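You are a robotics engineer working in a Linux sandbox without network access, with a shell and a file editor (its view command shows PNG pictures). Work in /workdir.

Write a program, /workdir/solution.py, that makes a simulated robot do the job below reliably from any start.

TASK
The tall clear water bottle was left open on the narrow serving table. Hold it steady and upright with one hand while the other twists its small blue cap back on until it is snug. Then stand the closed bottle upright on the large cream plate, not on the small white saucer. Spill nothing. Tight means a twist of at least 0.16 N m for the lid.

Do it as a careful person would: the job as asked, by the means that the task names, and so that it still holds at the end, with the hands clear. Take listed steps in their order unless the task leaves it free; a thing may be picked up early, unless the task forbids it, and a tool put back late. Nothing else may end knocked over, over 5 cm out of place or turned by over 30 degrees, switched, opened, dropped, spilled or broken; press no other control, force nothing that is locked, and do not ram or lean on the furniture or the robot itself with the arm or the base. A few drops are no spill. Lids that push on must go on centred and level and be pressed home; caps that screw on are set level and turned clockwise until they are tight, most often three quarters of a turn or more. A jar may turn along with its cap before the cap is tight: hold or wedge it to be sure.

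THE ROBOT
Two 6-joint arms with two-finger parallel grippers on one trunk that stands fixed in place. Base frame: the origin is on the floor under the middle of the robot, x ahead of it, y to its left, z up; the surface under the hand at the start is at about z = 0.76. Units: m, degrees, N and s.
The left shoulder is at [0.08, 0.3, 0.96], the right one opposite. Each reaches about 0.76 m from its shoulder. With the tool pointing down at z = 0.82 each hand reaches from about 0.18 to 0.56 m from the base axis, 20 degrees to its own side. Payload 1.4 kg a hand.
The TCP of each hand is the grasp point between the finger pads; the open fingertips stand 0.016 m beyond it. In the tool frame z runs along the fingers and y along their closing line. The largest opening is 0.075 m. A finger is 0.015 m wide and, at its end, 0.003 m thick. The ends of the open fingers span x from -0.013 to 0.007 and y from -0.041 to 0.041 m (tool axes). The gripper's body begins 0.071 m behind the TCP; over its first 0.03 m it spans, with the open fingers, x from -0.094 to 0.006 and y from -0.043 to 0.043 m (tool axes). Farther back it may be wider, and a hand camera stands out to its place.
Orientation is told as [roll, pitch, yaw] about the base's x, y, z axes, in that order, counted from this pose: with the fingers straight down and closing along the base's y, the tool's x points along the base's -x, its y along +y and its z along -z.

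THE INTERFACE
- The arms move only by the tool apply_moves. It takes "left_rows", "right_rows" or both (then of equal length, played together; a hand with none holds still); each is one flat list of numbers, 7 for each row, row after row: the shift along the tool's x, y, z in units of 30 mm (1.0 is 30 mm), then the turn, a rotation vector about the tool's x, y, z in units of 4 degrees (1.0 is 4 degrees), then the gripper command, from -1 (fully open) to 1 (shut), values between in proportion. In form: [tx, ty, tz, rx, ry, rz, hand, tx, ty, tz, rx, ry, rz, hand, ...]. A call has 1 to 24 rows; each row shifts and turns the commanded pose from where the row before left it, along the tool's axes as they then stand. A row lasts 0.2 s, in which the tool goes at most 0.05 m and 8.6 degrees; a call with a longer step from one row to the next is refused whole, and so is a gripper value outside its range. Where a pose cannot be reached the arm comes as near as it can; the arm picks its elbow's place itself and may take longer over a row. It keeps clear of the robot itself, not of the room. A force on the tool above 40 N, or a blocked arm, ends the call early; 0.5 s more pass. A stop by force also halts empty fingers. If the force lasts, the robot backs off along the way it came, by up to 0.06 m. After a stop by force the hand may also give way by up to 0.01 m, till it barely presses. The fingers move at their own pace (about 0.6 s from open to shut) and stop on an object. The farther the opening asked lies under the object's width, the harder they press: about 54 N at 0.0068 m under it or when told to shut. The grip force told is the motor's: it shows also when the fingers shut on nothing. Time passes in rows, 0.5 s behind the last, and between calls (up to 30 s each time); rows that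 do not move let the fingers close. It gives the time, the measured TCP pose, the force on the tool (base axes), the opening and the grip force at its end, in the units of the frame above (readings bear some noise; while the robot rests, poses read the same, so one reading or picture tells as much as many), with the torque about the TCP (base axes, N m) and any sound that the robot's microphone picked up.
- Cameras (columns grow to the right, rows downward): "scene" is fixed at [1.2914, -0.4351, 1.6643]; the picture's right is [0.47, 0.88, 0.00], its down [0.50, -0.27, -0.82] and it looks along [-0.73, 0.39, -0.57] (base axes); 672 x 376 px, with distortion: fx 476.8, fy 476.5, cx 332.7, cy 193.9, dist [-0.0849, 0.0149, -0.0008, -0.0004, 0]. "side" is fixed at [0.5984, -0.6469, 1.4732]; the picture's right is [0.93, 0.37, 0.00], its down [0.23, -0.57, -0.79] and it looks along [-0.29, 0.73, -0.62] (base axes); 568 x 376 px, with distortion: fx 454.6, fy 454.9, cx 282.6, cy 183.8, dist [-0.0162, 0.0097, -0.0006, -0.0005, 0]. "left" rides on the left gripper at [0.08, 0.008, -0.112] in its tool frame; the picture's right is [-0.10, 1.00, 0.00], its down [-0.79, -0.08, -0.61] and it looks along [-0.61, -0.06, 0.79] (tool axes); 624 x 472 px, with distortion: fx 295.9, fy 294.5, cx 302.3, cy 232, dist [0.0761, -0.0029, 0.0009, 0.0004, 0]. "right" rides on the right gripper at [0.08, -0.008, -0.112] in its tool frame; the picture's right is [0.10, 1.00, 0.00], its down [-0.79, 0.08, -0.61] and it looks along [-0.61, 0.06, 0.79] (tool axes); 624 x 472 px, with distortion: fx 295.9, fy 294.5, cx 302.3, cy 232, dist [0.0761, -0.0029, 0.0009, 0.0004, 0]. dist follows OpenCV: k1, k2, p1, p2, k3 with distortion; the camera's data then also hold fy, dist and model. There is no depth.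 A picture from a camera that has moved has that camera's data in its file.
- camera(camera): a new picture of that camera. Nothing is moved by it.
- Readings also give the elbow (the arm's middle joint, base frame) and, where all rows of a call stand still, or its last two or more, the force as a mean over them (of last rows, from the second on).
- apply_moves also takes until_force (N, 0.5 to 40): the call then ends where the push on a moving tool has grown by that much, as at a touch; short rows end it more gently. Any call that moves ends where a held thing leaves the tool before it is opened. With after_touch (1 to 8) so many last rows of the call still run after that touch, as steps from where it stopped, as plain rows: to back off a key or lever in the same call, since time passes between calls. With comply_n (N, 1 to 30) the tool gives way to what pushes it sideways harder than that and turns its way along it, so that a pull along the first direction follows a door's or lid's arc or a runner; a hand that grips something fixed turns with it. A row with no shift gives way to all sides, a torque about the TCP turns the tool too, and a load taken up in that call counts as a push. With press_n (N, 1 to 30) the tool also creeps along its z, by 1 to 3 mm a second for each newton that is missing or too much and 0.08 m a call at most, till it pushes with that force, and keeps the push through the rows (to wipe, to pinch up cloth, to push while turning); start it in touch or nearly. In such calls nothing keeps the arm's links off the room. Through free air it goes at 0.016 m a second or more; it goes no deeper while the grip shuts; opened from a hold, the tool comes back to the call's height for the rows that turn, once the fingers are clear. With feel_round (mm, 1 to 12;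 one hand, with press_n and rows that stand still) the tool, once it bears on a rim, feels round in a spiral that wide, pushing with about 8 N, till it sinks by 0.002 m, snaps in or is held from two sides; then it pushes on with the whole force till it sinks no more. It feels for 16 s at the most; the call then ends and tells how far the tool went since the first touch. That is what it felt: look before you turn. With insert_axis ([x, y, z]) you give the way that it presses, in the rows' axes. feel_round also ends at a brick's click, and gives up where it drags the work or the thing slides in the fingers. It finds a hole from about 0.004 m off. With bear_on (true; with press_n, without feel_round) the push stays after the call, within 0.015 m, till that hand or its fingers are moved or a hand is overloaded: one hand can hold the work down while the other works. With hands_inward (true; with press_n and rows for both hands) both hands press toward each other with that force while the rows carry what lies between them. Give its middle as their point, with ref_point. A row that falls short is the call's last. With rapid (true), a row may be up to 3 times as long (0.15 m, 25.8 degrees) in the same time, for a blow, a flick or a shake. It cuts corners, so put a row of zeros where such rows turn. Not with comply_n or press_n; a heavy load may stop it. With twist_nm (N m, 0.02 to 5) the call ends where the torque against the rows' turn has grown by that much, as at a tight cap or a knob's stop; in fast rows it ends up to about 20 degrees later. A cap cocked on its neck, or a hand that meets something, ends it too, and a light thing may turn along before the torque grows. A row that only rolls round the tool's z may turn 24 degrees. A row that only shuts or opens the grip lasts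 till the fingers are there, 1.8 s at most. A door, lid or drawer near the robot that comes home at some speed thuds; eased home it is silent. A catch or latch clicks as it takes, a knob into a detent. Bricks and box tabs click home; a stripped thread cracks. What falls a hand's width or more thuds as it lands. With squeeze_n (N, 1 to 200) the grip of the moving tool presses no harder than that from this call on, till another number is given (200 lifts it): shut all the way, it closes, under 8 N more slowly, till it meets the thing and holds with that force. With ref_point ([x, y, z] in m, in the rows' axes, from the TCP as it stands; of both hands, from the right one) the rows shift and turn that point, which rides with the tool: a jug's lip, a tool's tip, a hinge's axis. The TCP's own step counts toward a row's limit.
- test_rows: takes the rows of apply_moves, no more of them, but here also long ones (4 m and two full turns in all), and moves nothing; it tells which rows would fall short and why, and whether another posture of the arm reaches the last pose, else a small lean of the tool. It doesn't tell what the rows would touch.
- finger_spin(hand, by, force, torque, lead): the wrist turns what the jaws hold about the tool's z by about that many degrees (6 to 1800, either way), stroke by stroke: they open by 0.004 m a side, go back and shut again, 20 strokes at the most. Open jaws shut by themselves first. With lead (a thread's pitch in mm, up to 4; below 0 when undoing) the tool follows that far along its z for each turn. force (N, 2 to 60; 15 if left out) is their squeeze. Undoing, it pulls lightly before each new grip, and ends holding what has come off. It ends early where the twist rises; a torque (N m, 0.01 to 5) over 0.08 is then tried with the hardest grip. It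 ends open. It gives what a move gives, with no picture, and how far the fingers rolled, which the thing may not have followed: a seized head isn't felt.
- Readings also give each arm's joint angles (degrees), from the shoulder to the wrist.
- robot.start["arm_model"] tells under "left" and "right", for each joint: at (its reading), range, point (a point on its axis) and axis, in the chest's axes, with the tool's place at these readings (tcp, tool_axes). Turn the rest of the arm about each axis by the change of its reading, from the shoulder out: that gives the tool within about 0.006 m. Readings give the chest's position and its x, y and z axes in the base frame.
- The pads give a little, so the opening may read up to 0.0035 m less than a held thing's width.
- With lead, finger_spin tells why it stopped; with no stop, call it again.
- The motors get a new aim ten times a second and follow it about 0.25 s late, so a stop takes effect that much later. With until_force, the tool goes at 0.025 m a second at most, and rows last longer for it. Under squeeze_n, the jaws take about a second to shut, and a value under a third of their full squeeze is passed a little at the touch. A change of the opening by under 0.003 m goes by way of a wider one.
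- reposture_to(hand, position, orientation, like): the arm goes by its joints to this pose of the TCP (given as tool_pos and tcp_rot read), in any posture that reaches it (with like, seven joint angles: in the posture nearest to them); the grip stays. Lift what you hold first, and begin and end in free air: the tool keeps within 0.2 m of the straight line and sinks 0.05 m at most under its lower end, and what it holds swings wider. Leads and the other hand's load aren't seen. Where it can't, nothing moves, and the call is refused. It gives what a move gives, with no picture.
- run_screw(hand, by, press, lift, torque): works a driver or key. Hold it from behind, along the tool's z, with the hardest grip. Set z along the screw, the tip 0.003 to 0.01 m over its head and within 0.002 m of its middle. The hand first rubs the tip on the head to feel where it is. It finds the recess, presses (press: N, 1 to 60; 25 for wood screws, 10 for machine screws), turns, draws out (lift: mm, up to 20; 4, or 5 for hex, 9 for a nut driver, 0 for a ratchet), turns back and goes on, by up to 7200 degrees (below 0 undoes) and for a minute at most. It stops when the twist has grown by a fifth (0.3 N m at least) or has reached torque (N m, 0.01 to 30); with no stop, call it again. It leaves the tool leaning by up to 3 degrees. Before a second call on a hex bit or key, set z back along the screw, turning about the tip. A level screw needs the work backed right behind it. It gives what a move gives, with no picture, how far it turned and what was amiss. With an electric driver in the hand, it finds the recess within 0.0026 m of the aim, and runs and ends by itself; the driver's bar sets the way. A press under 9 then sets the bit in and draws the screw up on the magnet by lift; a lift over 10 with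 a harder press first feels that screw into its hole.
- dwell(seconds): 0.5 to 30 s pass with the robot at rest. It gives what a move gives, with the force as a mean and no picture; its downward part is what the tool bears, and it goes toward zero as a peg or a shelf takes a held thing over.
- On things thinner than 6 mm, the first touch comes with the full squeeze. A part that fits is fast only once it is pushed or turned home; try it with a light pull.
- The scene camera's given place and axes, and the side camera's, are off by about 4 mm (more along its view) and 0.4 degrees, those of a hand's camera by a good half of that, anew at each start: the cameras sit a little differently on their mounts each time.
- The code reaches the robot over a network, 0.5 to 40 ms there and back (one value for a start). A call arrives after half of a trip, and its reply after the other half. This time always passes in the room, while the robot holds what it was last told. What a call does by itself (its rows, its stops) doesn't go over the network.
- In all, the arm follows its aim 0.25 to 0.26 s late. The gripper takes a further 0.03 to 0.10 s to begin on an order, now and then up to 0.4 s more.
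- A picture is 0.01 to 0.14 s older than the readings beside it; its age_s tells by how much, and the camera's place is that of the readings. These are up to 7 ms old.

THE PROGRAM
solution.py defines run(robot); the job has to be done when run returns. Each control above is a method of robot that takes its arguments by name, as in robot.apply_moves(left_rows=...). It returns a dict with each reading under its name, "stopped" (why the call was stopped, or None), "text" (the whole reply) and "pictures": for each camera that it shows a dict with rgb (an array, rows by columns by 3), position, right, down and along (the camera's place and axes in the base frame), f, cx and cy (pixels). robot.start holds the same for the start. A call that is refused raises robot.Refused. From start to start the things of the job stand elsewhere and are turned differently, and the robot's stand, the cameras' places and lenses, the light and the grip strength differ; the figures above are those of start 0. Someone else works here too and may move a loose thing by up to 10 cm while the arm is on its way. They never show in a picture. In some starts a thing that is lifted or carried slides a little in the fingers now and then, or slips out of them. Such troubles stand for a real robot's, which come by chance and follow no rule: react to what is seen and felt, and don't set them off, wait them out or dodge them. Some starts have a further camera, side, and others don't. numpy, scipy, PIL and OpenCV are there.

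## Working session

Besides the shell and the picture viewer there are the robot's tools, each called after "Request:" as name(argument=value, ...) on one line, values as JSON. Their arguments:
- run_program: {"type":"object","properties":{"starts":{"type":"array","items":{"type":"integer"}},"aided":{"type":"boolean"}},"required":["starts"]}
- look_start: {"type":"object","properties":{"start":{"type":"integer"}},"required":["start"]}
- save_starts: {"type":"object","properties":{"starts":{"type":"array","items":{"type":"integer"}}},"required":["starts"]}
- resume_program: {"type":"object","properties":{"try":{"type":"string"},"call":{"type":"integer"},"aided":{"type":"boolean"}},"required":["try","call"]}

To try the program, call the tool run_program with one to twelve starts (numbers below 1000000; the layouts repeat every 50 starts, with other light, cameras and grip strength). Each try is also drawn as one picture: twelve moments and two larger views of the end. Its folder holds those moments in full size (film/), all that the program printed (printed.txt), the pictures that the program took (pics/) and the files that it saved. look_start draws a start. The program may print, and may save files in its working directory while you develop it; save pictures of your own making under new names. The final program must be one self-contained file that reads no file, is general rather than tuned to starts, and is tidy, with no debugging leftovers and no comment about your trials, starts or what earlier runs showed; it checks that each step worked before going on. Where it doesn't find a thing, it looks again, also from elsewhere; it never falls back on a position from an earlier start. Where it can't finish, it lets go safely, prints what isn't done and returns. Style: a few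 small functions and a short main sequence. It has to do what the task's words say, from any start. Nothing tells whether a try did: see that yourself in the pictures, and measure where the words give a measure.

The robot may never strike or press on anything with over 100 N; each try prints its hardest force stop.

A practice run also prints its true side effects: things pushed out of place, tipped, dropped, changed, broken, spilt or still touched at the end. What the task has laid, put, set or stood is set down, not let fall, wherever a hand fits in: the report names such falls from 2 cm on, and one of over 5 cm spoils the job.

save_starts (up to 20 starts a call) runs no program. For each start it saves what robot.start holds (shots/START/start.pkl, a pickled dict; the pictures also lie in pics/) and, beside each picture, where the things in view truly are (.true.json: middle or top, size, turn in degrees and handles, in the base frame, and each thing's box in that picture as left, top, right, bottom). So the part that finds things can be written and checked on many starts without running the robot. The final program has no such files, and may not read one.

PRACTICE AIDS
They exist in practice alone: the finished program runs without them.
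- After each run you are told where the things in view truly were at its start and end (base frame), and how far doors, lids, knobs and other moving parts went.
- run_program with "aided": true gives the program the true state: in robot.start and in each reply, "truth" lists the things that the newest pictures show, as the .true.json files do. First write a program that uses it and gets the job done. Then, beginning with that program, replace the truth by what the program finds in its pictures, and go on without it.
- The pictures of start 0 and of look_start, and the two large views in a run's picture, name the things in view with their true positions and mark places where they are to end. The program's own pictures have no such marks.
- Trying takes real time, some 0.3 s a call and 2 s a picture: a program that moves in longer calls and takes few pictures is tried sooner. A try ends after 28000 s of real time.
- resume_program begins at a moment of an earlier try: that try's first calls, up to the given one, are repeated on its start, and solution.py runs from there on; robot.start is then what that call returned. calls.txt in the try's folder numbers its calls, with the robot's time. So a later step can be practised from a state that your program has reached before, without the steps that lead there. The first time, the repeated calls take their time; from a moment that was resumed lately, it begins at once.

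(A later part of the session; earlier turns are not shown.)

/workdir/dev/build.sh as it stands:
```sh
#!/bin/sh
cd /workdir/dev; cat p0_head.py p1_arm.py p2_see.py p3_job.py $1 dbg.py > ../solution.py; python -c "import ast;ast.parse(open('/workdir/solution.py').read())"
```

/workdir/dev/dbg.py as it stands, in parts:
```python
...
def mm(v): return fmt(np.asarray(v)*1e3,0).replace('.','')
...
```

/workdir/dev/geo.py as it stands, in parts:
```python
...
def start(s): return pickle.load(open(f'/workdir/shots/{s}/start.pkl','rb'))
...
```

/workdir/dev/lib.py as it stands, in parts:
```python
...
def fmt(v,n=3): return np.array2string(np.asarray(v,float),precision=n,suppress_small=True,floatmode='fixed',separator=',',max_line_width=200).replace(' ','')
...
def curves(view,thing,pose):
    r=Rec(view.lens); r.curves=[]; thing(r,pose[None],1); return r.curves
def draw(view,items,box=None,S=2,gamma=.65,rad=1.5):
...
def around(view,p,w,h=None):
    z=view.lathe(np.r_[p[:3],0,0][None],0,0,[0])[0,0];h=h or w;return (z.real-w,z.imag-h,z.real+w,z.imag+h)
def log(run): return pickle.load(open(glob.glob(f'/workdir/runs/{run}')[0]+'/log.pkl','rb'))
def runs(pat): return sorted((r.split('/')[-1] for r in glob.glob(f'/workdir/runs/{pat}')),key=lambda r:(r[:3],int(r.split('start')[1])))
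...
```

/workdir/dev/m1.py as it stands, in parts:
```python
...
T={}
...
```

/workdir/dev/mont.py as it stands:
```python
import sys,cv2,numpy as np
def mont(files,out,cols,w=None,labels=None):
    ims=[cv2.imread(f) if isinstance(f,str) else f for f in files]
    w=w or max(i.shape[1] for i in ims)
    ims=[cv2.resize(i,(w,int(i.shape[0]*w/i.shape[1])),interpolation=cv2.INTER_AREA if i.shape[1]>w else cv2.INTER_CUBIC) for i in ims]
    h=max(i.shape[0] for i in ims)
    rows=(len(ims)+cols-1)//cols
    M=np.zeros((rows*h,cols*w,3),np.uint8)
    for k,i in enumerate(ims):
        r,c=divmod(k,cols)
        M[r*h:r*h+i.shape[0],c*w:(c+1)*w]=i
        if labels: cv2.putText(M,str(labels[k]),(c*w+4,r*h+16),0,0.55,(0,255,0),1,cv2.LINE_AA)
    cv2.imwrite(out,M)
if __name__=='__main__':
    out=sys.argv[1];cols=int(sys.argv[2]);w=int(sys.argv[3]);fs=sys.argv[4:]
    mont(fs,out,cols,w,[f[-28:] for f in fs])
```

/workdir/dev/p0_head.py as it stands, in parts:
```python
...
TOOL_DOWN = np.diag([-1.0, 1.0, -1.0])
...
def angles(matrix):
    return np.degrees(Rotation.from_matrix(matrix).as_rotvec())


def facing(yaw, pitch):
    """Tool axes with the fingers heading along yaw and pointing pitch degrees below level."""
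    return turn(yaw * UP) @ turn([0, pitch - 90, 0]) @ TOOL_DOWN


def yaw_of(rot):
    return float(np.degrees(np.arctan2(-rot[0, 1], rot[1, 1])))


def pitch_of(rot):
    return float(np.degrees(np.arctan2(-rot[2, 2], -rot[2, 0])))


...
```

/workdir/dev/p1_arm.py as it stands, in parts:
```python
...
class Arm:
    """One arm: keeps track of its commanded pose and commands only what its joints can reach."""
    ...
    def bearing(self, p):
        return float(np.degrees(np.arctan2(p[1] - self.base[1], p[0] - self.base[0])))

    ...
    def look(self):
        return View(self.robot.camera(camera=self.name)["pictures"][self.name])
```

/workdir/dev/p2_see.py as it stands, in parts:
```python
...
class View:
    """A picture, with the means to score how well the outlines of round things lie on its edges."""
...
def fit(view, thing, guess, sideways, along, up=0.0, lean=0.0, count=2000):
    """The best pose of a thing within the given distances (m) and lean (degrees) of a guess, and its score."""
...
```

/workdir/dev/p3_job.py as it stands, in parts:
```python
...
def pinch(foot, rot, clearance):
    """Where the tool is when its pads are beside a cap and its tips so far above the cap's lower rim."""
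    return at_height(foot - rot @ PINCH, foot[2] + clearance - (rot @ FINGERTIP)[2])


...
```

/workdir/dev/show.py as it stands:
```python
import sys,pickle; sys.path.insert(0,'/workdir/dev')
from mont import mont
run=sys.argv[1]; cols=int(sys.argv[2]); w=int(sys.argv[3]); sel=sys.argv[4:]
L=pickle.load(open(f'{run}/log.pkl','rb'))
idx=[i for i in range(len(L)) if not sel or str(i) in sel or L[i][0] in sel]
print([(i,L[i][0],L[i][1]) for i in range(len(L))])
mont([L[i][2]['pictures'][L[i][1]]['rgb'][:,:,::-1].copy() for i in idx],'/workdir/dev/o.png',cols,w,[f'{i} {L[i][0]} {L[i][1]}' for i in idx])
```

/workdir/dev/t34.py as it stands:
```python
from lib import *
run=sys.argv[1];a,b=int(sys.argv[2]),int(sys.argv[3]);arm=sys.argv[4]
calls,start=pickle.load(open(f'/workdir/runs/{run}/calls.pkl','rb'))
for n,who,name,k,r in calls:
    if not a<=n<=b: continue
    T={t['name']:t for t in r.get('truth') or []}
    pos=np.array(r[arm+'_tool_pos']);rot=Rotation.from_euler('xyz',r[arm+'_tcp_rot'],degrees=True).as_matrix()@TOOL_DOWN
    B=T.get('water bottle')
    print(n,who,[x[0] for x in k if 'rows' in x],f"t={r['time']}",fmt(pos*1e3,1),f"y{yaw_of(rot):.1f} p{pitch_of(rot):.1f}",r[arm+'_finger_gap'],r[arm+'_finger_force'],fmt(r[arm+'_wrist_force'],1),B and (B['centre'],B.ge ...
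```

```bash
cd /workdir/dev; timeout 100 python t32.py '039_start151' swing,regrip | cut -c1-200; grep ranges ../runs/039*/notes.txt; timeout 100 python t32.py '039_start163' take_bottle | head -12 | cut -c1-200; sed -n '/SEATED/,/turned/p' ../runs/039_start174/notes.txt | cut -c1-170
```

```text
039_start151
97 swing r 8 r 0.36 y-35 p77 lag [1.,-1.,-9.] 1.6 want [15.,18.,84.,69.,100.,49.] got [16.,17.,0.,84.,70.,100.,48.] [0.,-0.,4.]  
100 regrip r 2 r 0.36 y-34 p84 lag [2.,1.,-1.] 0.6 want [13.,24.,74.,78.,94.,46.] got [13.,23.,0.,75.,78.,95.,46.] [-5.,-1.,-2.]  
101 swing r 20 r 0.37 y90 p84 lag [-2.,1.,2.] 0.6 want [19.,22.,76.,80.,84.,-71.] got [19.,23.,0.,75.,80.,84.,-71.] [4.,1.,2.]  
103 regrip r 3 r 0.37 y90 p84 lag [-0.,3.,0.] 0.8 want [20.,22.,79.,77.,84.,-71.] got [19.,23.,0.,78.,78.,84.,-71.] [4.,2.,1.]  
104 regrip r 1 r 0.37 y90 p84 lag [-1.,5.,1.] 1.4 want [20.,22.,79.,77.,84.,-70.] got [19.,23.,0.,78.,78.,84.,-71.] [5.,1.,2.]  
105 regrip r 1 r 0.37 y90 p84 lag [-1.,7.,1.] 2.0 want [20.,21.,80.,76.,84.,-70.] got [19.,23.,0.,78.,78.,84.,-71.] [4.,-0.,2.]  
106 regrip r 1 r 0.37 y90 p84 lag [-1.,9.,2.] 2.6 want [21.,21.,80.,75.,85.,-70.] got [19.,23.,0.,78.,78.,84.,-71.] [5.,0.,1.]  
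108 regrip r 2 r 0.36 y90 p84 lag [2.,7.,-1.] 1.5 want [19.,22.,78.,78.,84.,-71.] got [18.,23.,0.,77.,80.,84.,-72.] [-4.,-0.,-2.]  
109 regrip r 1 r 0.37 y91 p84 lag [1.,9.,-2.] 1.9 want [20.,22.,79.,76.,85.,-70.] got [19.,23.,0.,77.,79.,84.,-72.] [3.,1.,1.]  
110 regrip r 1 r 0.37 y90 p84 lag [2.,10.,-3.] 2.5 want [21.,21.,80.,75.,85.,-70.] got [19.,23.,0.,77.,79.,84.,-72.] [-3.,-1.,-0.]  
111 regrip r 1 r 0.37 y90 p84 lag [2.,12.,-4.] 3.1 want [21.,21.,80.,74.,85.,-69.] got [19.,23.,0.,77.,79.,84.,-72.] [-2.,-1.,-1.]  
113 regrip r 2 r 0.36 y90 p84 lag [1.,9.,-4.] 2.1 want [20.,22.,79.,77.,84.,-71.] got [18.,24.,0.,76.,81.,84.,-72.] [-1.,0.,-1.]  
114 regrip r 1 r 0.37 y90 p84 lag [-1.,12.,-0.] 2.9 want [21.,21.,80.,75.,85.,-70.] got [19.,24.,0.,77.,79.,84.,-72.] [5.,1.,3.]  
115 regrip r 1 r 0.37 y90 p84 lag [-2.,16.,2.] 3.9 want [21.,20.,81.,74.,85.,-69.] got [19.,24.,0.,77.,79.,84.,-72.] [4.,0.,1.] OOR 
116 regrip r 1 r 0.37 y90 p84 lag [-1.,4.,2.] 1.0 want [19.,23.,78.,78.,84.,-71.] got [19.,24.,0.,77.,79.,84.,-72.] [4.,2.,2.] OOR 
117 regrip r 1 r 0.37 y91 p84 lag [1.,-1.,0.] 0.3 want [19.,23.,77.,79.,84.,-72.] got [19.,24.,0.,77.,79.,84.,-72.] [1.,-1.,0.]  
118 swing r 21 r 0.36 y-45 p84 lag [-3.,2.,-2.] 1.4 want [12.,21.,81.,73.,94.,57.] got [12.,21.,0.,81.,73.,95.,56.] [10.,2.,4.]  
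121 regrip r 1 r 0.36 y-44 p84 lag [3.,1.,-5.] 0.8 want [13.,23.,78.,76.,95.,56.] got [12.,21.,0.,79.,76.,95.,56.] [-5.,-2.,-1.]  
122 swing r 21 r 0.37 y90 p84 lag [-1.,-1.,2.] 3.4 want [19.,22.,79.,77.,84.,-71.] got [19.,22.,0.,79.,76.,84.,-68.] [4.,1.,1.] OOR 
124 regrip r 1 r 0.37 y90 p84 lag [-1.,3.,3.] 3.4 want [20.,22.,78.,77.,84.,-71.] got [19.,22.,0.,79.,76.,84.,-68.] [4.,1.,2.] OOR 
125 regrip r 1 r 0.37 y89 p84 lag [-1.,3.,2.] 2.4 want [20.,22.,79.,77.,84.,-70.] got [19.,22.,0.,79.,76.,84.,-68.] [5.,1.,1.] OOR 
126 regrip r 1 r 0.37 y89 p84 lag [-1.,3.,2.] 2.4 want [20.,22.,79.,77.,84.,-70.] got [19.,22.,0.,79.,76.,84.,-68.] [4.,1.,1.] OOR 
127 regrip r 1 r 0.37 y89 p84 lag [-1.,3.,2.] 2.4 want [20.,22.,79.,77.,84.,-70.] got [19.,22.,0.,79.,76.,84.,-68.] [4.,0.,2.] OOR 
129 regrip r 1 r 0.37 y90 p84 lag [-1.,4.,2.] 3.4 want [20.,22.,79.,77.,84.,-71.] got [19.,22.,0.,79.,76.,84.,-68.] [5.,2.,1.] OOR 
130 regrip r 1 r 0.37 y89 p84 lag [-1.,3.,1.] 2.4 want [20.,22.,79.,77.,84.,-70.] got [19.,22.,0.,79.,76.,84.,-68.] [5.,2.,1.] OOR 
131 regrip r 1 r 0.37 y89 p84 lag [-1.,3.,1.] 2.4 want [20.,22.,79.,77.,84.,-70.] got [19.,22.,0.,79.,76.,84.,-68.] [5.,1.,1.]  
132 regrip r 1 r 0.37 y92 p84 lag [-1.,6.,3.] 4.8 want [20.,22.,78.,77.,84.,-72.] got [19.,22.,0.,79.,76.,84.,-68.] [4.,2.,1.] OOR 
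134 regrip r 1 r 0.36 y90 p84 lag [2.,1.,2.] 0.5 want [20.,22.,78.,77.,84.,-71.] got [20.,22.,0.,79.,77.,84.,-71.] [6.,1.,-0.]  
135 regrip r 1 r 0.36 y90 p84 lag [4.,2.,2.] 0.6 want [20.,23.,78.,77.,84.,-71.] got [20.,22.,0.,79.,77.,84.,-71.] [-2.,-0.,-2.]  
136 regrip r 1 r 0.37 y91 p84 lag [3.,1.,-1.] 0.2 want [20.,23.,77.,77.,84.,-71.] got [20.,22.,0.,78.,78.,84.,-71.] [3.,0.,1.]  
137 regrip r 1 r 0.37 y91 p84 lag [3.,0.,-3.] 0.3 want [20.,23.,78.,77.,84.,-71.] got [20.,22.,0.,78.,77.,84.,-71.] [4.,0.,1.]  
138 regrip r 1 r 0.37 y91 p84 lag [4.,0.,-3.] 0.2 want [20.,23.,78.,77.,84.,-71.] got [20.,22.,0.,78.,78.,84.,-71.] [4.,0.,1.]  
139 swing r 21 r 0.37 y-45 p84 lag [-5.,4.,-5.] 54.7 want [13.,23.,79.,76.,95.,57.] got [16.,24.,0.,76.,73.,92.,5.] [-0.,-0.,0.]  : the torque grew by the 
[[-145.  -85.   22.  -85.    5. -115.]
 [ 170.  115.  172.   85.  175.  115.]] [[-148.0, 173.0], [-88.0, 118.0], [0.0, 0.0], [2.0, 175.0], [-88.0, 88.0], [2.0, 178.0], [-118.0, 118.0]]
../runs/039_start151/notes.txt:[96 p21] ranges 84 [90.000,-45.000] -55.13
../runs/039_start152/notes.txt:[143 p30] ranges 66 [79.000,-1.000] -44.56
../runs/039_start153/notes.txt:[140 p31] ranges 78 [82.000,-33.000] -51.83
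../runs/039_start154/notes.txt:[91 p21] ranges 66 [85.000,5.000] -42.43
../runs/039_start174/notes.txt:[104 p22] ranges 42 [85.000,35.000] -22.2
../runs/039_start174/notes.txt:[135 p26] ranges 42 [85.000,35.000] -22.2
../runs/039_start174/notes.txt:[185 p34] ranges 42 [85.000,35.000] -22.2
039_start163
21 take_bottle r 1 r 0.25 y-20 p70 lag [-1.,0.,-0.] 0.4 want [-20.,-9.,90.,80.,90.,0.] got [-20.,-9.,0.,89.,80.,90.,0.] [1.,-1.,1.]  
22 take_bottle r 24 r 0.35 y59 p56 lag [-1.,2.,-5.] 0.5 want [59.,-3.,102.,47.,90.,0.] got [58.,-3.,0.,101.,48.,90.,-0.] [0.,1.,2.]  
23 take_bottle r 4 r 0.36 y63 p55 lag [-2.,1.,-2.] 0.3 want [63.,-2.,102.,45.,90.,0.] got [63.,-2.,0.,102.,46.,90.,-0.] [1.,-1.,1.]  
27 take_bottle r 8 r 0.38 y63 p22 lag [0.,0.,-17.] 3.0 want [63.,1.,157.,-46.,90.,0.] got [63.,-4.,0.,153.,-34.,90.,1.] [0.,-0.,2.] OOR 
28 take_bottle r 1 r 0.38 y63 p23 lag [0.,0.,-12.] 2.3 want [63.,-0.,156.,-43.,90.,0.] got [64.,-4.,0.,153.,-34.,90.,1.] [0.,0.,2.] OOR 
29 take_bottle r 1 r 0.38 y63 p23 lag [0.,0.,-12.] 2.2 want [63.,-0.,156.,-43.,90.,0.] got [64.,-4.,0.,153.,-34.,90.,1.] [0.,1.,3.] OOR 
30 take_bottle r 1 r 0.38 y63 p23 lag [0.,0.,-12.] 2.2 want [63.,-0.,156.,-43.,90.,0.] got [64.,-4.,0.,153.,-34.,90.,1.] [0.,-0.,2.] OOR 
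50 take_bottle r 1 r 0.25 y-20 p70 lag [0.,2.,-1.] 0.4 want [-20.,-9.,90.,80.,90.,0.] got [-20.,-9.,0.,89.,80.,90.,-0.] [2.,-2.,2.]  
51 take_bottle r 24 r 0.35 y61 p56 lag [-1.,2.,1.] 0.4 want [61.,-3.,102.,47.,90.,0.] got [60.,-4.,0.,103.,46.,90.,-0.] [3.,2.,2.]  
52 take_bottle r 3 r 0.36 y63 p55 lag [1.,3.,1.] 0.3 want [63.,-3.,103.,45.,90.,0.] got [64.,-4.,0.,103.,46.,90.,-0.] [0.,-2.,-1.]  
56 take_bottle r 8 r 0.37 y63 p22 lag [3.,3.,-14.] 3.6 want [63.,1.,158.,-46.,90.,0.] got [64.,-5.,0.,154.,-33.,90.,0.] [-1.,-0.,3.] OOR 
[103 p21] SEATED after 2 want [0.2,0.2] B[477,127,867]t0 C[477,128,973]t0y-21
[104 p22] neck_capped 0.49 [1.6,2.3,-0.4]
[104 p22] ranges 42 [85.000,35.000] -22.2
[105 p22] stroke False 9.76 [np.float64(0.11)] 30.5 B[477,127,867]t0 C[477,127,973]t0y-31
[110 p23] neck_capped 0.69 [-3.9,-1.8,-4.2]
[115 p24] neck_capped 0.64 [4.0,3.6,7.8]
[120 p25] neck_capped 0.64 [-0.9,2.5,-1.0]
[126 p25] stroke False 48.81 [np.float64(0.15)] 31.2 B[477,127,867]t0 C[478,127,972]t0y-79
[131 p26] neck_capped 0.37 [-4.4,-10.1,-7.8]
[131 p26] TROUBLE the bottle's neck is not where it should be B[477,127,867]t0 C[478,127,972]t0y-79
[135 p26] ranges 42 [85.000,35.000] -22.2
[141 p27] neck_capped 0.66 [-1.4,-8.5,-5.2]
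[144 p28] neck_capped 0.65 [2.0,3.8,-2.8]
[149 p29] neck_capped 0.61 [0.1,2.6,2.3]
[154 p30] neck_capped 0.65 [-0.7,1.0,1.4]
[156 p30] stroke False 48.91 [np.float64(0.13)] 30.9 B[478,127,867]t0 C[478,127,972]t1y-127
[161 p31] neck_capped 0.55 [-2.6,-4.5,-2.5]
[165 p32] neck_capped 0.61 [4.4,3.2,2.3]
[170 p33] neck_capped 0.6 [0.4,0.7,0.8]
[176 p33] stroke False 49.18 [np.float64(0.18)] 30.5 B[478,127,867]t0 C[479,127,971]t1y-175
[181 p34] neck_capped 0.22 [-7.1,9.8,-7.8]
[181 p34] TROUBLE the bottle's neck is not where it should be B[478,127,867]t0 C[479,127,971]t0y-175
[185 p34] ranges 42 [85.000,35.000] -22.2
[191 p35] neck_capped 0.67 [-4.5,-6.9,-3.4]
[194 p36] neck_capped 0.63 [2.7,3.3,0.2]
[198 p37] neck_capped 0.64 [0.9,0.9,1.1]
[200 p37] stroke False 48.57 [np.float64(0.12)] 31.0 B[478,127,867]t1 C[479,127,971]t1y138
[205 p38] neck_capped 0.66 [-1.5,-2.3,0.4]
[210 p39] neck_capped 0.63 [2.1,1.7,3.5]
[215 p40] neck_capped 0.61 [0.5,1.9,0.7]
[217 p40] stroke False 48.41 [np.float64(0.23)] 30.9 B[479,128,867]t1 C[480,127,971]t1y90
[222 p41] neck_capped 0.65 [-3.1,-3.0,-0.8]
[227 p42] neck_capped 0.65 [3.5,2.2,7.4]
[232 p43] neck_capped 0.65 [0.9,1.2,0.8]
[240 p43] stroke True 15.87 [np.float64(-0.13), np.float64(0.27), np.float64(0.41)] 30.7 B[478,127,867]t1 C[480,127,970]t1y75
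[242 p43] TEXT stroke ['right hand out of reach, approached as f']
[242 p43] turned 269.51Exception ignored on flushing sys.stdout:
BrokenPipeError: [Errno 32] Broken pipe
```

```bash
cd /workdir/dev; cat > t35.py <<'E'
from lib import *
L=log(sys.argv[1]); ims=[];lab=[]
for i in map(int,sys.argv[2:]):
    who,cam,r=L[i]; v=View(r['pictures'][cam]); rep=r['reply']
    pos=np.array(rep['right_tool_pos']);rot=Rotation.from_euler('xyz',rep['right_tcp_rot'],degrees=True).as_matrix()@TOOL_DOWN
    g=pos+rot@np.array([0,0,.012])
    pose,sc=fit(v,neck_capped,np.r_[g,0,0],.016,.016,.016,count=4000)
    ims.append(draw(v,[(curves(v,neck_capped,pose),(0,255,0))],around(v,g,130,100),S=2)); lab.append(f"{i} {sc:.2f} {fmt((pose[:3]-g)*1e3,0)}")
    print(i,sc,fmt(pose[:3]*1e3,1),fmt(pos*1e3,1),round(yaw_of(rot)),round(pitch_of(rot)))
mont(ims,'o.png',3,520,lab)
E
timeout 200 python t35.py 039_start174 23 24 25 26 27 28 31 32 34
```

```text
23 0.6895586252212524 [480.7,119.1,956.9] [481.0,110.1,978.1] 84 42
24 0.6364424228668213 [484.6,122.2,964.9] [481.5,110.7,972.7] 85 41
25 0.6397701501846313 [483.7,125.1,963.8] [483.7,113.3,973.8] 85 42
26 0.6927571296691895 [477.8,115.1,950.9] [477.5,115.3,978.7] 85 43
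27 0.3609056770801544 [506.0,134.8,1035.7] [476.7,121.0,1022.9] 45 42
28 0.6533107757568359 [483.0,121.9,960.0] [477.7,108.5,981.6] 85 42
31 0.7002907395362854 [480.0,117.5,954.5] [479.4,113.8,978.4] 85 42
32 0.6124222874641418 [485.2,123.6,963.8] [479.7,112.0,973.3] 85 42
34 0.6899930238723755 [476.3,112.1,945.3] [478.9,114.3,974.3] 85 43
```

View /workdir/dev/o.png

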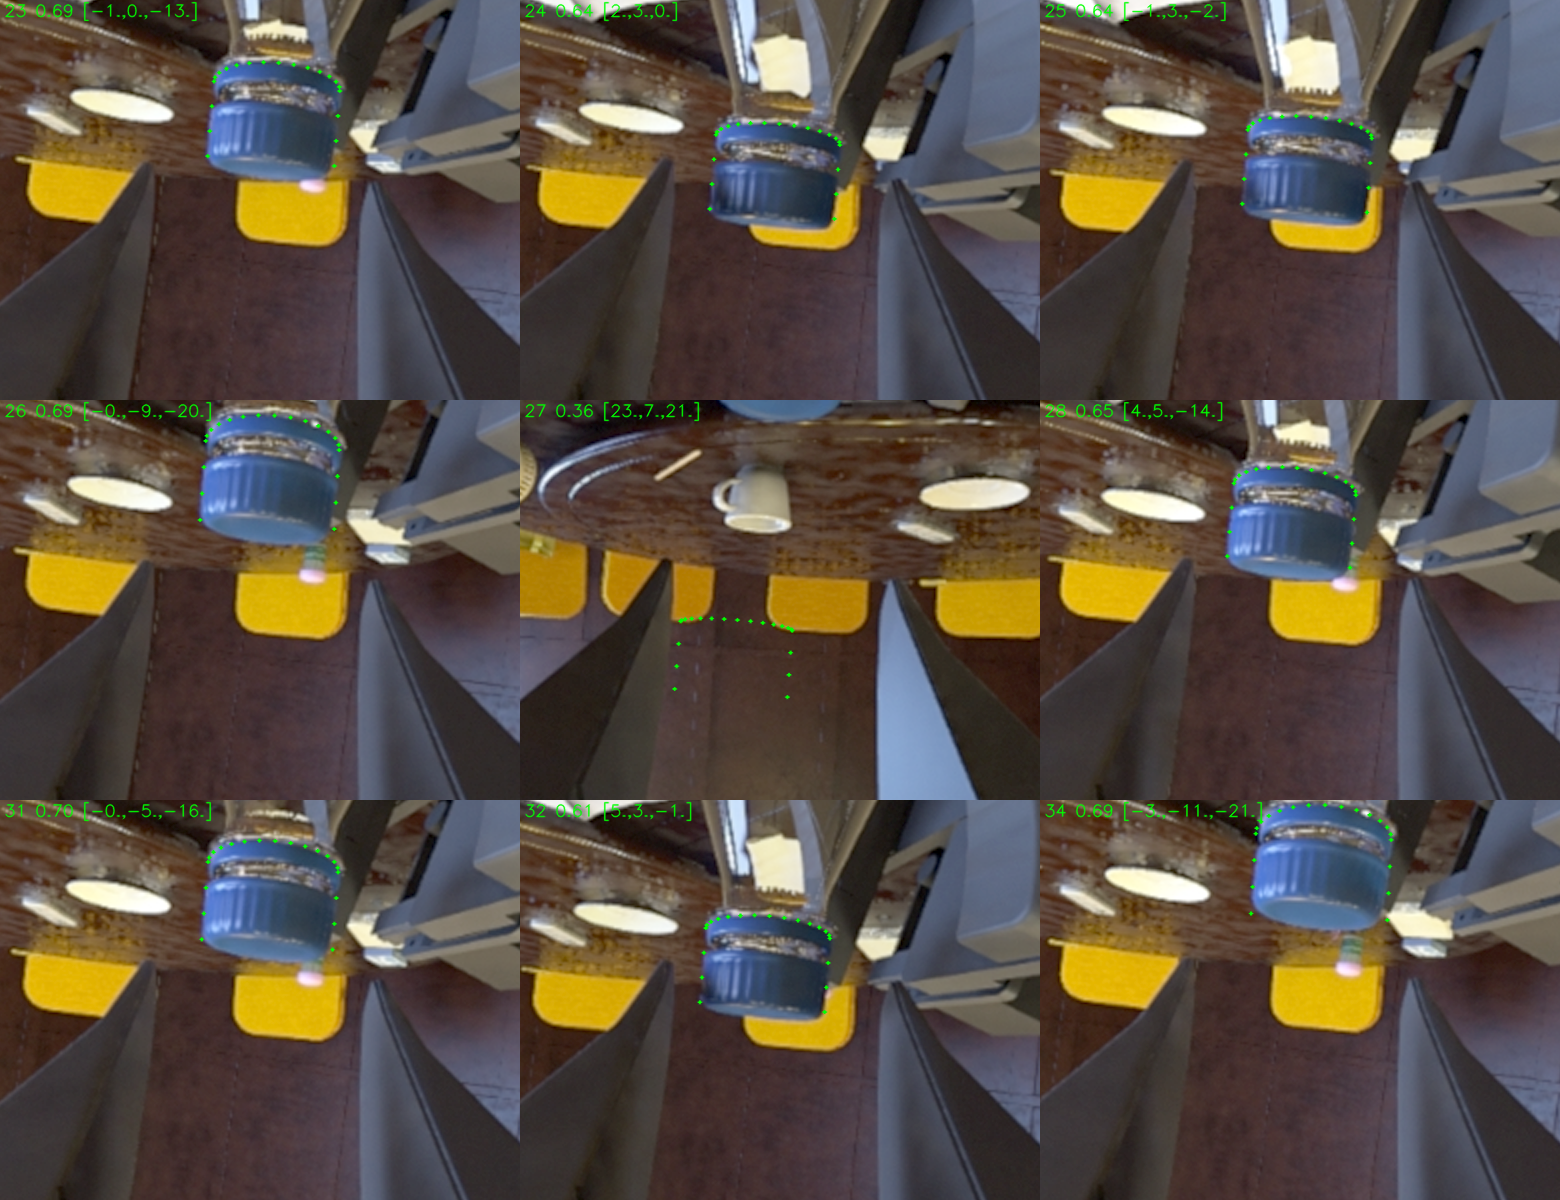

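```bash
cd /workdir/dev; cat > x_test.py <<'E'

def ask(robot,arm,poses):
    rows,aim,aim_rot=[],arm.aim,arm.aim_rot
    for pos,rot in poses:
        rows+=[*(aim_rot.T@(pos-aim)/.03),*(angles(aim_rot.T@rot)/4),arm.grip]; aim,aim_rot=pos,rot
    return robot.robot.test_rows(**{arm.name+'_rows':[float(v) for v in rows]})
def run(robot):
    robot.start.update(robot.dwell(seconds=.5))
    L=Arm(robot,'left'); L.grip=1; R=Arm(robot,'right'); R.grip=1
    L.look()
    mouth=R.pos-pinch(np.zeros(3),R.rot,-.005); b=R.bearing(mouth)
    print(mm(mouth),mm(L.pos),yaw_of(L.rot),b)
    f=open('texts.txt','w')
    for pitch in (90,84,72,60):
      for sg in (1,-1):
        ys=[b+sg*5*k for k in range(22)]
        r=ask(robot,R,[(pinch(mouth,facing(y,pitch),-.005),facing(y,pitch)) for y in ys])
        print(pitch,sg,{k:v for k,v in r.items() if k!='text'},r['text'],file=f)
E
./build.sh x_test.py
```

```text
(no output)
```

Request:
resume_program(try="039_start151", call=96, aided=true)

```text
start 151: the program ran to its end; ended at 119 s after 10 calls; force stops 0; side effects: water bottle is still touched; water bottle/cap is still touched; picture: runs/040_start151/film.png
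truly, at the start (base frame, m): water bottle middle [0.442, -0.275, 0.866], turned 6.0 degrees; side plate middle [0.414, 0.141, 0.77], turned 5.0 degrees; lid middle [0.438, -0.34, 0.766], turned -90.0 degrees
truly, at the end (base frame, m): water bottle middle [0.412, -0.199, 0.867], turned 7.0 degrees; side plate middle [0.414, 0.141, 0.77], turned 5.0 degrees; lid middle [0.415, -0.201, 0.98], turned -67.0 degrees; cloth napkin middle [0.823, -0.251, 0.768]
[412,-204,976] [406,-198,864] -55.72677856941748 15.300396720371483
```

```bash
cd /workdir/runs; cut -c1-1500 040_start151/texts.txt; cd ../dev; python show.py ../runs/040_start151 1 900
```

```text
90 1 {'stopped': None, 'every row is in reach': '', 'truth': [{'name': 'water bottle', 'centre': [0.412, -0.199, 0.867], 'size': [0.064, 0.064, 0.213], 'yaw': 7.0, 'tilt': 0, 'foot_top_z': [0.76, 0.973]}, {'name': 'side plate', 'centre': [0.414, 0.141, 0.77], 'size': [0.2, 0.197, 0.02], 'yaw': 5.0, 'tilt': 0, 'foot_top_z': [0.76, 0.78]}, {'name': 'lid', 'centre': [0.415, -0.201, 0.98], 'size': [0.032, 0.032, 0.013], 'yaw': -67.0, 'tilt': 2, 'foot_top_z': [0.973, 0.987]}, {'name': 'cloth napkin', 'centre': [0.823, -0.251, 0.768], 'corners': [[0.91, -0.104, 0.775], [0.733, -0.028, 0.761], [0.746, -0.41, 0.782], [0.847, -0.434, 0.768]], 'top_z': 0.794}], 'pictures': {}} every row is in reach
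90 -1 {'stopped': None, 'every row is in reach': '', 'truth': [{'name': 'water bottle', 'centre': [0.412, -0.199, 0.867], 'size': [0.064, 0.064, 0.213], 'yaw': 7.0, 'tilt': 0, 'foot_top_z': [0.76, 0.973]}, {'name': 'side plate', 'centre': [0.414, 0.141, 0.77], 'size': [0.2, 0.197, 0.02], 'yaw': 5.0, 'tilt': 0, 'foot_top_z': [0.76, 0.78]}, {'name': 'lid', 'centre': [0.415, -0.201, 0.98], 'size': [0.032, 0.032, 0.013], 'yaw': -67.0, 'tilt': 2, 'foot_top_z': [0.973, 0.987]}, {'name': 'cloth napkin', 'centre': [0.823, -0.251, 0.768], 'corners': [[0.91, -0.104, 0.775], [0.733, -0.028, 0.761], [0.746, -0.41, 0.782], [0.847, -0.434, 0.768]], 'top_z': 0.794}], 'pictures': {}} every row is in reach
84 1 {'stopped': None, 'every row is in reach': '', 'truth': [{'name': 'water bottle', 'centre': [0.412, -0.199, 0.867], 'size': [0.064, 0.064, 0.213], 'yaw': 7.0, 'tilt': 0, 'foot_top_z': [0.76, 0.973]}, {'name': 'side plate', 'centre': [0.414, 0.141, 0.77], 'size': [0.2, 0.197, 0.02], 'yaw': 5.0, 'tilt': 0, 'foot_top_z': [0.76, 0.78]}, {'name': 'lid', 'centre': [0.415, -0.201, 0.98], 'size': [0.032, 0.032, 0.013], 'yaw': -67.0, 'tilt': 2, 'foot_top_z': [0.973, 0.987]}, {'name': 'cloth napkin', 'centre': [0.823, -0.251, 0.768], 'corners': [[0.91, -0.104, 0.775], [0.733, -0.028, 0.761], [0.746, -0.41, 0.782], [0.847, -0.434, 0.768]], 'top_z': 0.794}], 'pictures': {}} every row is in reach
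84 -1 {'stopped': None, 'every row is in reach': '', 'truth': [{'name': 'water bottle', 'centre': [0.412, -0.199, 0.867], 'size': [0.064, 0.064, 0.213], 'yaw': 7.0, 'tilt': 0, 'foot_top_z': [0.76, 0.973]}, {'name': 'side plate', 'centre': [0.414, 0.141, 0.77], 'size': [0.2, 0.197, 0.02], 'yaw': 5.0, 'tilt': 0, 'foot_top_z': [0.76, 0.78]}, {'name': 'lid', 'centre': [0.415, -0.201, 0.98], 'size': [0.032, 0.032, 0.013], 'yaw': -67.0, 'tilt': 2, 'foot_top_z': [0.973, 0.987]}, {'name': 'cloth napkin', 'centre': [0.823, -0.251, 0.768], 'corners': [[0.91, -0.104, 0.775], [0.733, -0.028, 0.761], [0.746, -0.41, 0.782], [0.847, -0.434, 0.768]], 'top_z': 0.794}], 'pictures': {}} every row is in reach
72 1 {'stopped': None, 'every row is in reach': '', 'truth': [{'name': 'water bottle', 'centre': [0.412, -0.199, 0.867], 'size': [0.064, 0.064, 0.213], 'yaw': 7.0, 'tilt': 0, 'foot_top_z': [0.76, 0.973]}, {'name': 'side plate', 'centre': [0.414, 0.141, 0.77], 'size': [0.2, 0.197, 0.02], 'yaw': 5.0, 'tilt': 0, 'foot_top_z': [0.76, 0.78]}, {'name': 'lid', 'centre': [0.415, -0.201, 0.98], 'size': [0.032, 0.032, 0.013], 'yaw': -67.0, 'tilt': 2, 'foot_top_z': [0.973, 0.987]}, {'name': 'cloth napkin', 'centre': [0.823, -0.251, 0.768], 'corners': [[0.91, -0.104, 0.775], [0.733, -0.028, 0.761], [0.746, -0.41, 0.782], [0.847, -0.434, 0.768]], 'top_z': 0.794}], 'pictures': {}} every row is in reach
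72 -1 {'stopped': None, 'every row is in reach': '', 'truth': [{'name': 'water bottle', 'centre': [0.412, -0.199, 0.867], 'size': [0.064, 0.064, 0.213], 'yaw': 7.0, 'tilt': 0, 'foot_top_z': [0.76, 0.973]}, {'name': 'side plate', 'centre': [0.414, 0.141, 0.77], 'size': [0.2, 0.197, 0.02], 'yaw': 5.0, 'tilt': 0, 'foot_top_z': [0.76, 0.78]}, {'name': 'lid', 'centre': [0.415, -0.201, 0.98], 'size': [0.032, 0.032, 0.013], 'yaw': -67.0, 'tilt': 2, 'foot_top_z': [0.973, 0.987]}, {'name': 'cloth napkin', 'centre': [0.823, -0.251, 0.768], 'corners': [[0.91, -0.104, 0.775], [0.733, -0.028, 0.761], [0.746, -0.41, 0.782], [0.847, -0.434, 0.768]], 'top_z': 0.794}], 'pictures': {}} every row is in reach
60 1 {'stopped': None, 'right hand would fall short': 'row 21, 22 (row 21: joint 4 at its end (1 is at the shoulder); short by 0.003 m and 5.0 degrees; no clear posture reaches the last pose from here; it does with the tool turned by [6.0, -11.0, -8.0] degrees about the base axes)', 'truth': [{'name': 'water bottle', 'centre': [0.412, -0.199, 0.867], 'size': [0.064, 0.064, 0.213], 'yaw': 7.0, 'tilt': 0, 'foot_top_z': [0.76, 0.973]}, {'name': 'side plate', 'centre': [0.414, 0.141, 0.77], 'size': [0.2, 0.197, 0.02], 'yaw': 5.0, 'tilt': 0, 'foot_top_z': [0.76, 0.78]}, {'name': 'lid', 'centre': [0.415, -0.201, 0.98], 'size': [0.032, 0.032, 0.013], 'yaw': -67.0, 'tilt': 2, 'foot_top_z': [0.973, 0.987]}, {'name': 'cloth napkin', 'centre': [0.823, -0.251, 0.768], 'corners': [[0.91, -0.104, 0.775], [0.733, -0.028, 0.761], [0.746, -0.41, 0.782], [0.847, -0.434, 0.768]], 'top_z': 0.794}], 'pictures': {}} right hand would fall short: row 21, 22 (row 21: joint 4 at its end (1 is at the shoulder); short by 0.003 m and 5.0 degrees; no clear posture reaches the last pose from here; it does with the tool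 turned by [6.0, -11.0, -8.0] degrees about the base axes)
60 -1 {'stopped': None, 'right hand would fall short': 'row 21, 22 (row 21: joint 4 at its end (1 is at the shoulder); short by 0.002 m and 5.0 degrees; no clear posture reaches the last pose from here; it does with the tool turned by [15.0, 0.0, 0.0] degrees about the base axes)', 'truth': [{'name': 'water bottle', 'centre': [0.412, -0.199, 0.867], 'size': [0.064, 0.064, 0.213], 'yaw': 7.0, 'tilt': 0, 'foot_top_z': [0.76, 0.973]}, {'name': 'side plate', 'centre': [0.414, 0.141, 0.77], 'size': [0.2, 0.197, 0.02], 'yaw': 5.0, 'tilt': 0, 'foot_top_z': [0.76, 0.78]}, {'name': 'lid', 'centre': [0.415, -0.201, 0.98], 'size': [0.032, 0.032, 0.013], 'yaw': -67.0, 'tilt': 2, 'foot_top_z': [0.973, 0.987]}, {'name': 'cloth napkin', 'centre': [0.823, -0.251, 0.768], 'corners': [[0.91, -0.104, 0.775], [0.733, -0.028, 0.761], [0.746, -0.41, 0.782], [0.847, -0.434, 0.768]], 'top_z': 0.794}], 'pictures': {}} right hand would fall short: row 21, 22 (row 21: joint 4 at its end (1 is at the shoulder); short by 0.002 m and 5.0 degrees; no clear posture reaches the last pose from here; it does with the tool turned by [15.0, 0.0, 0.0] degrees about the base axes)
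[(0, 'run', 'left')]
```

View /workdir/dev/o.png

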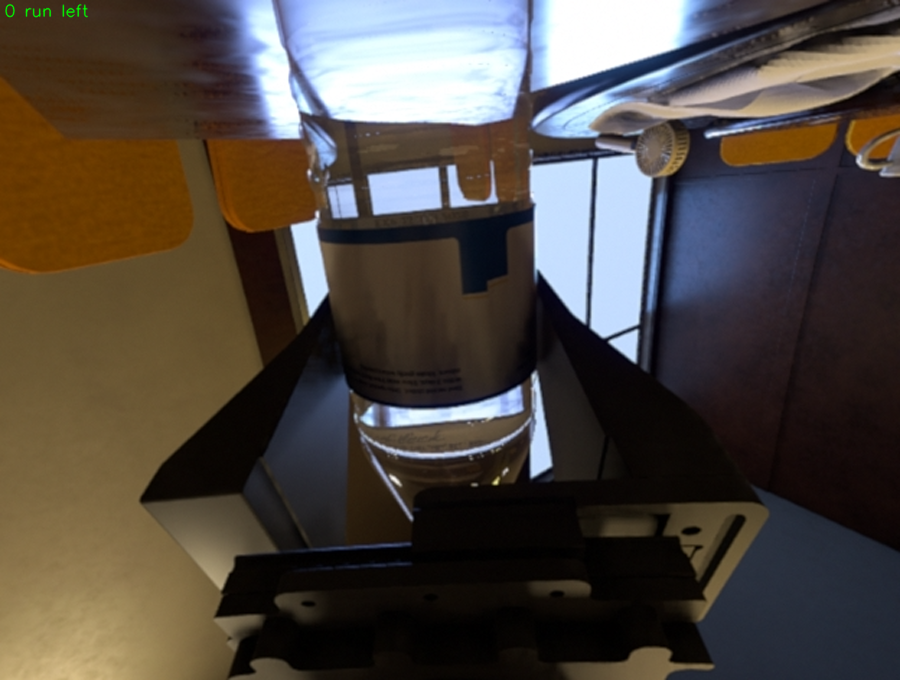

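```bash
cd /workdir/dev; cat > t36.py <<'E'
from lib import *
for run in runs(sys.argv[1]):
  calls,start=pickle.load(open(f'/workdir/runs/{run}/calls.pkl','rb'));c=0
  for n,who,name,k,r in calls:
    for key in r:
        if 'reach' in key and c<int(sys.argv[2]): c+=1;print(run,n,who,key,'|',r[key])
E
python t36.py '039*' 4 | cut -c1-330;  python t36.py '031*' 3 | cut -c1-330; python t34.py 039_start151 100 118 right | cut -c1-150; sed -n '/ranges/,/turned/p' ../runs/039_start151/notes.txt | grep -v TEXT | cut -c1-150
```

```text
039_start151 115 regrip right hand out of reach, approached as far as the arm can | row 1 (row 1: the arm would meet the other arm; short by 0.005 m and 1.0 degrees)
039_start151 116 regrip right hand out of reach, approached as far as the arm can | row 1 (row 1: the arm would meet the other arm; short by 0.004 m and 1.0 degrees)
039_start151 122 swing right hand out of reach, approached as far as the arm can | row 21 (row 21: the arm would meet the other arm; short by 0.0 m and 3.0 degrees)
039_start151 124 regrip right hand out of reach, approached as far as the arm can | row 1 (row 1: the arm would meet the other arm; short by 0.004 m and 3.0 degrees)
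039_start163 27 take_bottle right hand out of reach, approached as far as the arm can | row 7 (row 7: the arm would meet the robot's body; short by 0.008 m and 2.0 degrees)
039_start163 28 take_bottle right hand out of reach, approached as far as the arm can | row 1 (row 1: the arm would meet the robot's body; short by 0.013 m and 2.0 degrees)
039_start163 29 take_bottle right hand out of reach, approached as far as the arm can | row 1 (row 1: the arm would meet the robot's body; short by 0.012 m and 2.0 degrees)
039_start163 30 take_bottle right hand out of reach, approached as far as the arm can | row 1 (row 1: the arm would meet the robot's body; short by 0.012 m and 2.0 degrees)
039_start174 242 stroke right hand out of reach, approached as far as the arm can | row 1 (row 1: the arm can't take that pose from this posture; short by 0.0 m and 3.0 degrees)
039_start174 244 park right hand out of reach, approached as far as the arm can | row 2 (row 2: the arm can't take that pose from this posture; short by 0.011 m and 3.0 degrees)
031_start152 136 swing right hand out of reach, approached as far as the arm can | row 16 (row 16: the arm would meet the other arm; short by 0.001 m and 6.0 degrees)
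031_start152 153 swing right hand out of reach, approached as far as the arm can | row 17 (row 17: the arm would meet the other arm; short by 0.002 m and 6.0 degrees)
031_start152 174 swing right hand out of reach, approached as far as the arm can | row 17 (row 17: the arm would meet the other arm; short by 0.001 m and 4.0 degrees)
031_start153 127 swing right hand out of reach, approached as far as the arm can | row 9 (row 9: the arm would meet the other arm; short by 0.0 m and 6.0 degrees)
031_start154 111 swing right hand out of reach, approached as far as the arm can | row 19 (row 19: the arm would meet the other arm; short by 0.001 m and 6.0 degrees)
031_start154 143 swing right hand out of reach, approached as far as the arm can | row 12 (row 12: joint 4 at its end (1 is at the shoulder); short by 0.002 m and 6.0 degrees)
100 regrip ['r'] t=125.1 [410.2,-201.5,984.3] y-33.8 p83.5 0.0532 0.0 [-5.4,-0.7,-2.5] ([0.414, -0.202, 0.867], 0) 
101 swing ['r'] t=129.9 [416.2,-206.7,981.2] y89.9 p84.1 0.0532 0.1 [3.5,0.9,1.5] ([0.414, -0.201, 0.867], 0) 
103 regrip ['r'] t=131.3 [412.5,-203.7,973.4] y90.5 p84.2 0.0532 0.1 [3.9,1.5,0.9] ([0.414, -0.202, 0.867], 0) 
104 regrip ['r'] t=132.0 [412.5,-203.7,973.4] y90.5 p84.2 0.0532 0.0 [4.8,1.2,1.8] ([0.414, -0.202, 0.867], 0) 
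105 regrip ['r'] t=132.8 [412.4,-203.7,973.4] y90.5 p84.2 0.0532 0.0 [3.8,-0.2,2.2] ([0.414, -0.202, 0.867], 0) 
106 regrip ['r'] t=133.5 [412.4,-203.7,973.4] y90.5 p84.2 0.0532 0.0 [4.7,0.4,1.3] ([0.414, -0.202, 0.867], 0) 
108 regrip ['r'] t=134.6 [410.7,-208.7,976.0] y90.3 p84.2 0.0532 0.1 [-4.1,-0.3,-2.4] ([0.414, -0.201, 0.867], 0) 
109 regrip ['r'] t=135.3 [412.7,-205.8,976.2] y90.5 p84.0 0.0532 0.2 [3.1,0.7,0.9] ([0.415, -0.202, 0.867], 0) 
110 regrip ['r'] t=136.1 [412.4,-203.5,976.2] y90.7 p84.0 0.0532 0.1 [-3.1,-0.8,-0.4] ([0.415, -0.201, 0.867], 0) 
111 regrip ['r'] t=136.8 [412.5,-203.5,976.2] y90.7 p84.0 0.0532 0.0 [-2.0,-1.2,-0.7] ([0.415, -0.202, 0.867], 0) 
113 regrip ['r'] t=137.9 [411.9,-210.1,977.3] y90.4 p84.4 0.0532 0.0 [-1.3,0.3,-1.2] ([0.415, -0.201, 0.867], 0) 
114 regrip ['r'] t=138.7 [414.2,-205.8,970.9] y90.5 p84.1 0.0532 0.1 [4.9,1.4,2.8] ([0.415, -0.201, 0.867], 0) 
115 regrip ['r'] t=139.4 [414.2,-205.8,970.8] y90.5 p84.1 0.0532 0.0 [4.2,0.2,1.4] ([0.415, -0.201, 0.867], 0) 
116 regrip ['r'] t=140.2 [414.1,-205.7,970.8] y90.5 p84.1 0.0532 0.2 [3.5,1.6,1.6] ([0.415, -0.202, 0.867], 0) 
117 regrip ['r'] t=142.1 [412.9,-204.8,970.5] y90.6 p84.1 0.0305 19.4 [1.4,-0.7,0.4] ([0.415, -0.201, 0.867], 0) 
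118 swing ['r'] t=147.5 [411.5,-202.2,970.3] y-43.9 p82.8 0.0305 19.4 [9.5,1.5,3.6] ([0.414, -0.202, 0.867], 1) 
[96 p21] ranges 84 [90.000,-45.000] -55.13
[97 p21] stroke False 49.57 [np.float64(0.08)] 30.9 B[414,-202,867]t0 C[413,-202,973]t1y-116
[102 p22] neck_capped 0.7 [-2.3,4.2,-7.8]
[107 p23] neck_capped 0.73 [0.5,-0.8,1.2]
[112 p24] neck_capped 0.7 [0.0,0.7,-1.5]
[118 p24] stroke False 134.49 [np.float64(0.11)] 30.5 B[414,-202,867]t1 C[412,-203,971]t1y111
[123 p25] neck_capped 0.71 [0.3,4.4,3.2]
[128 p26] neck_capped 0.73 [0.0,0.4,-1.0]
[133 p27] neck_capped 0.72 [0.2,-0.6,1.1]
[141 p27] stroke True 82.82 [np.float64(-0.13), np.float64(0.19), np.float64(0.37)] 30.7 B[413,-203,867]t1 C[411,-203,970]t1y29
[143 p27] turned 266.88
```

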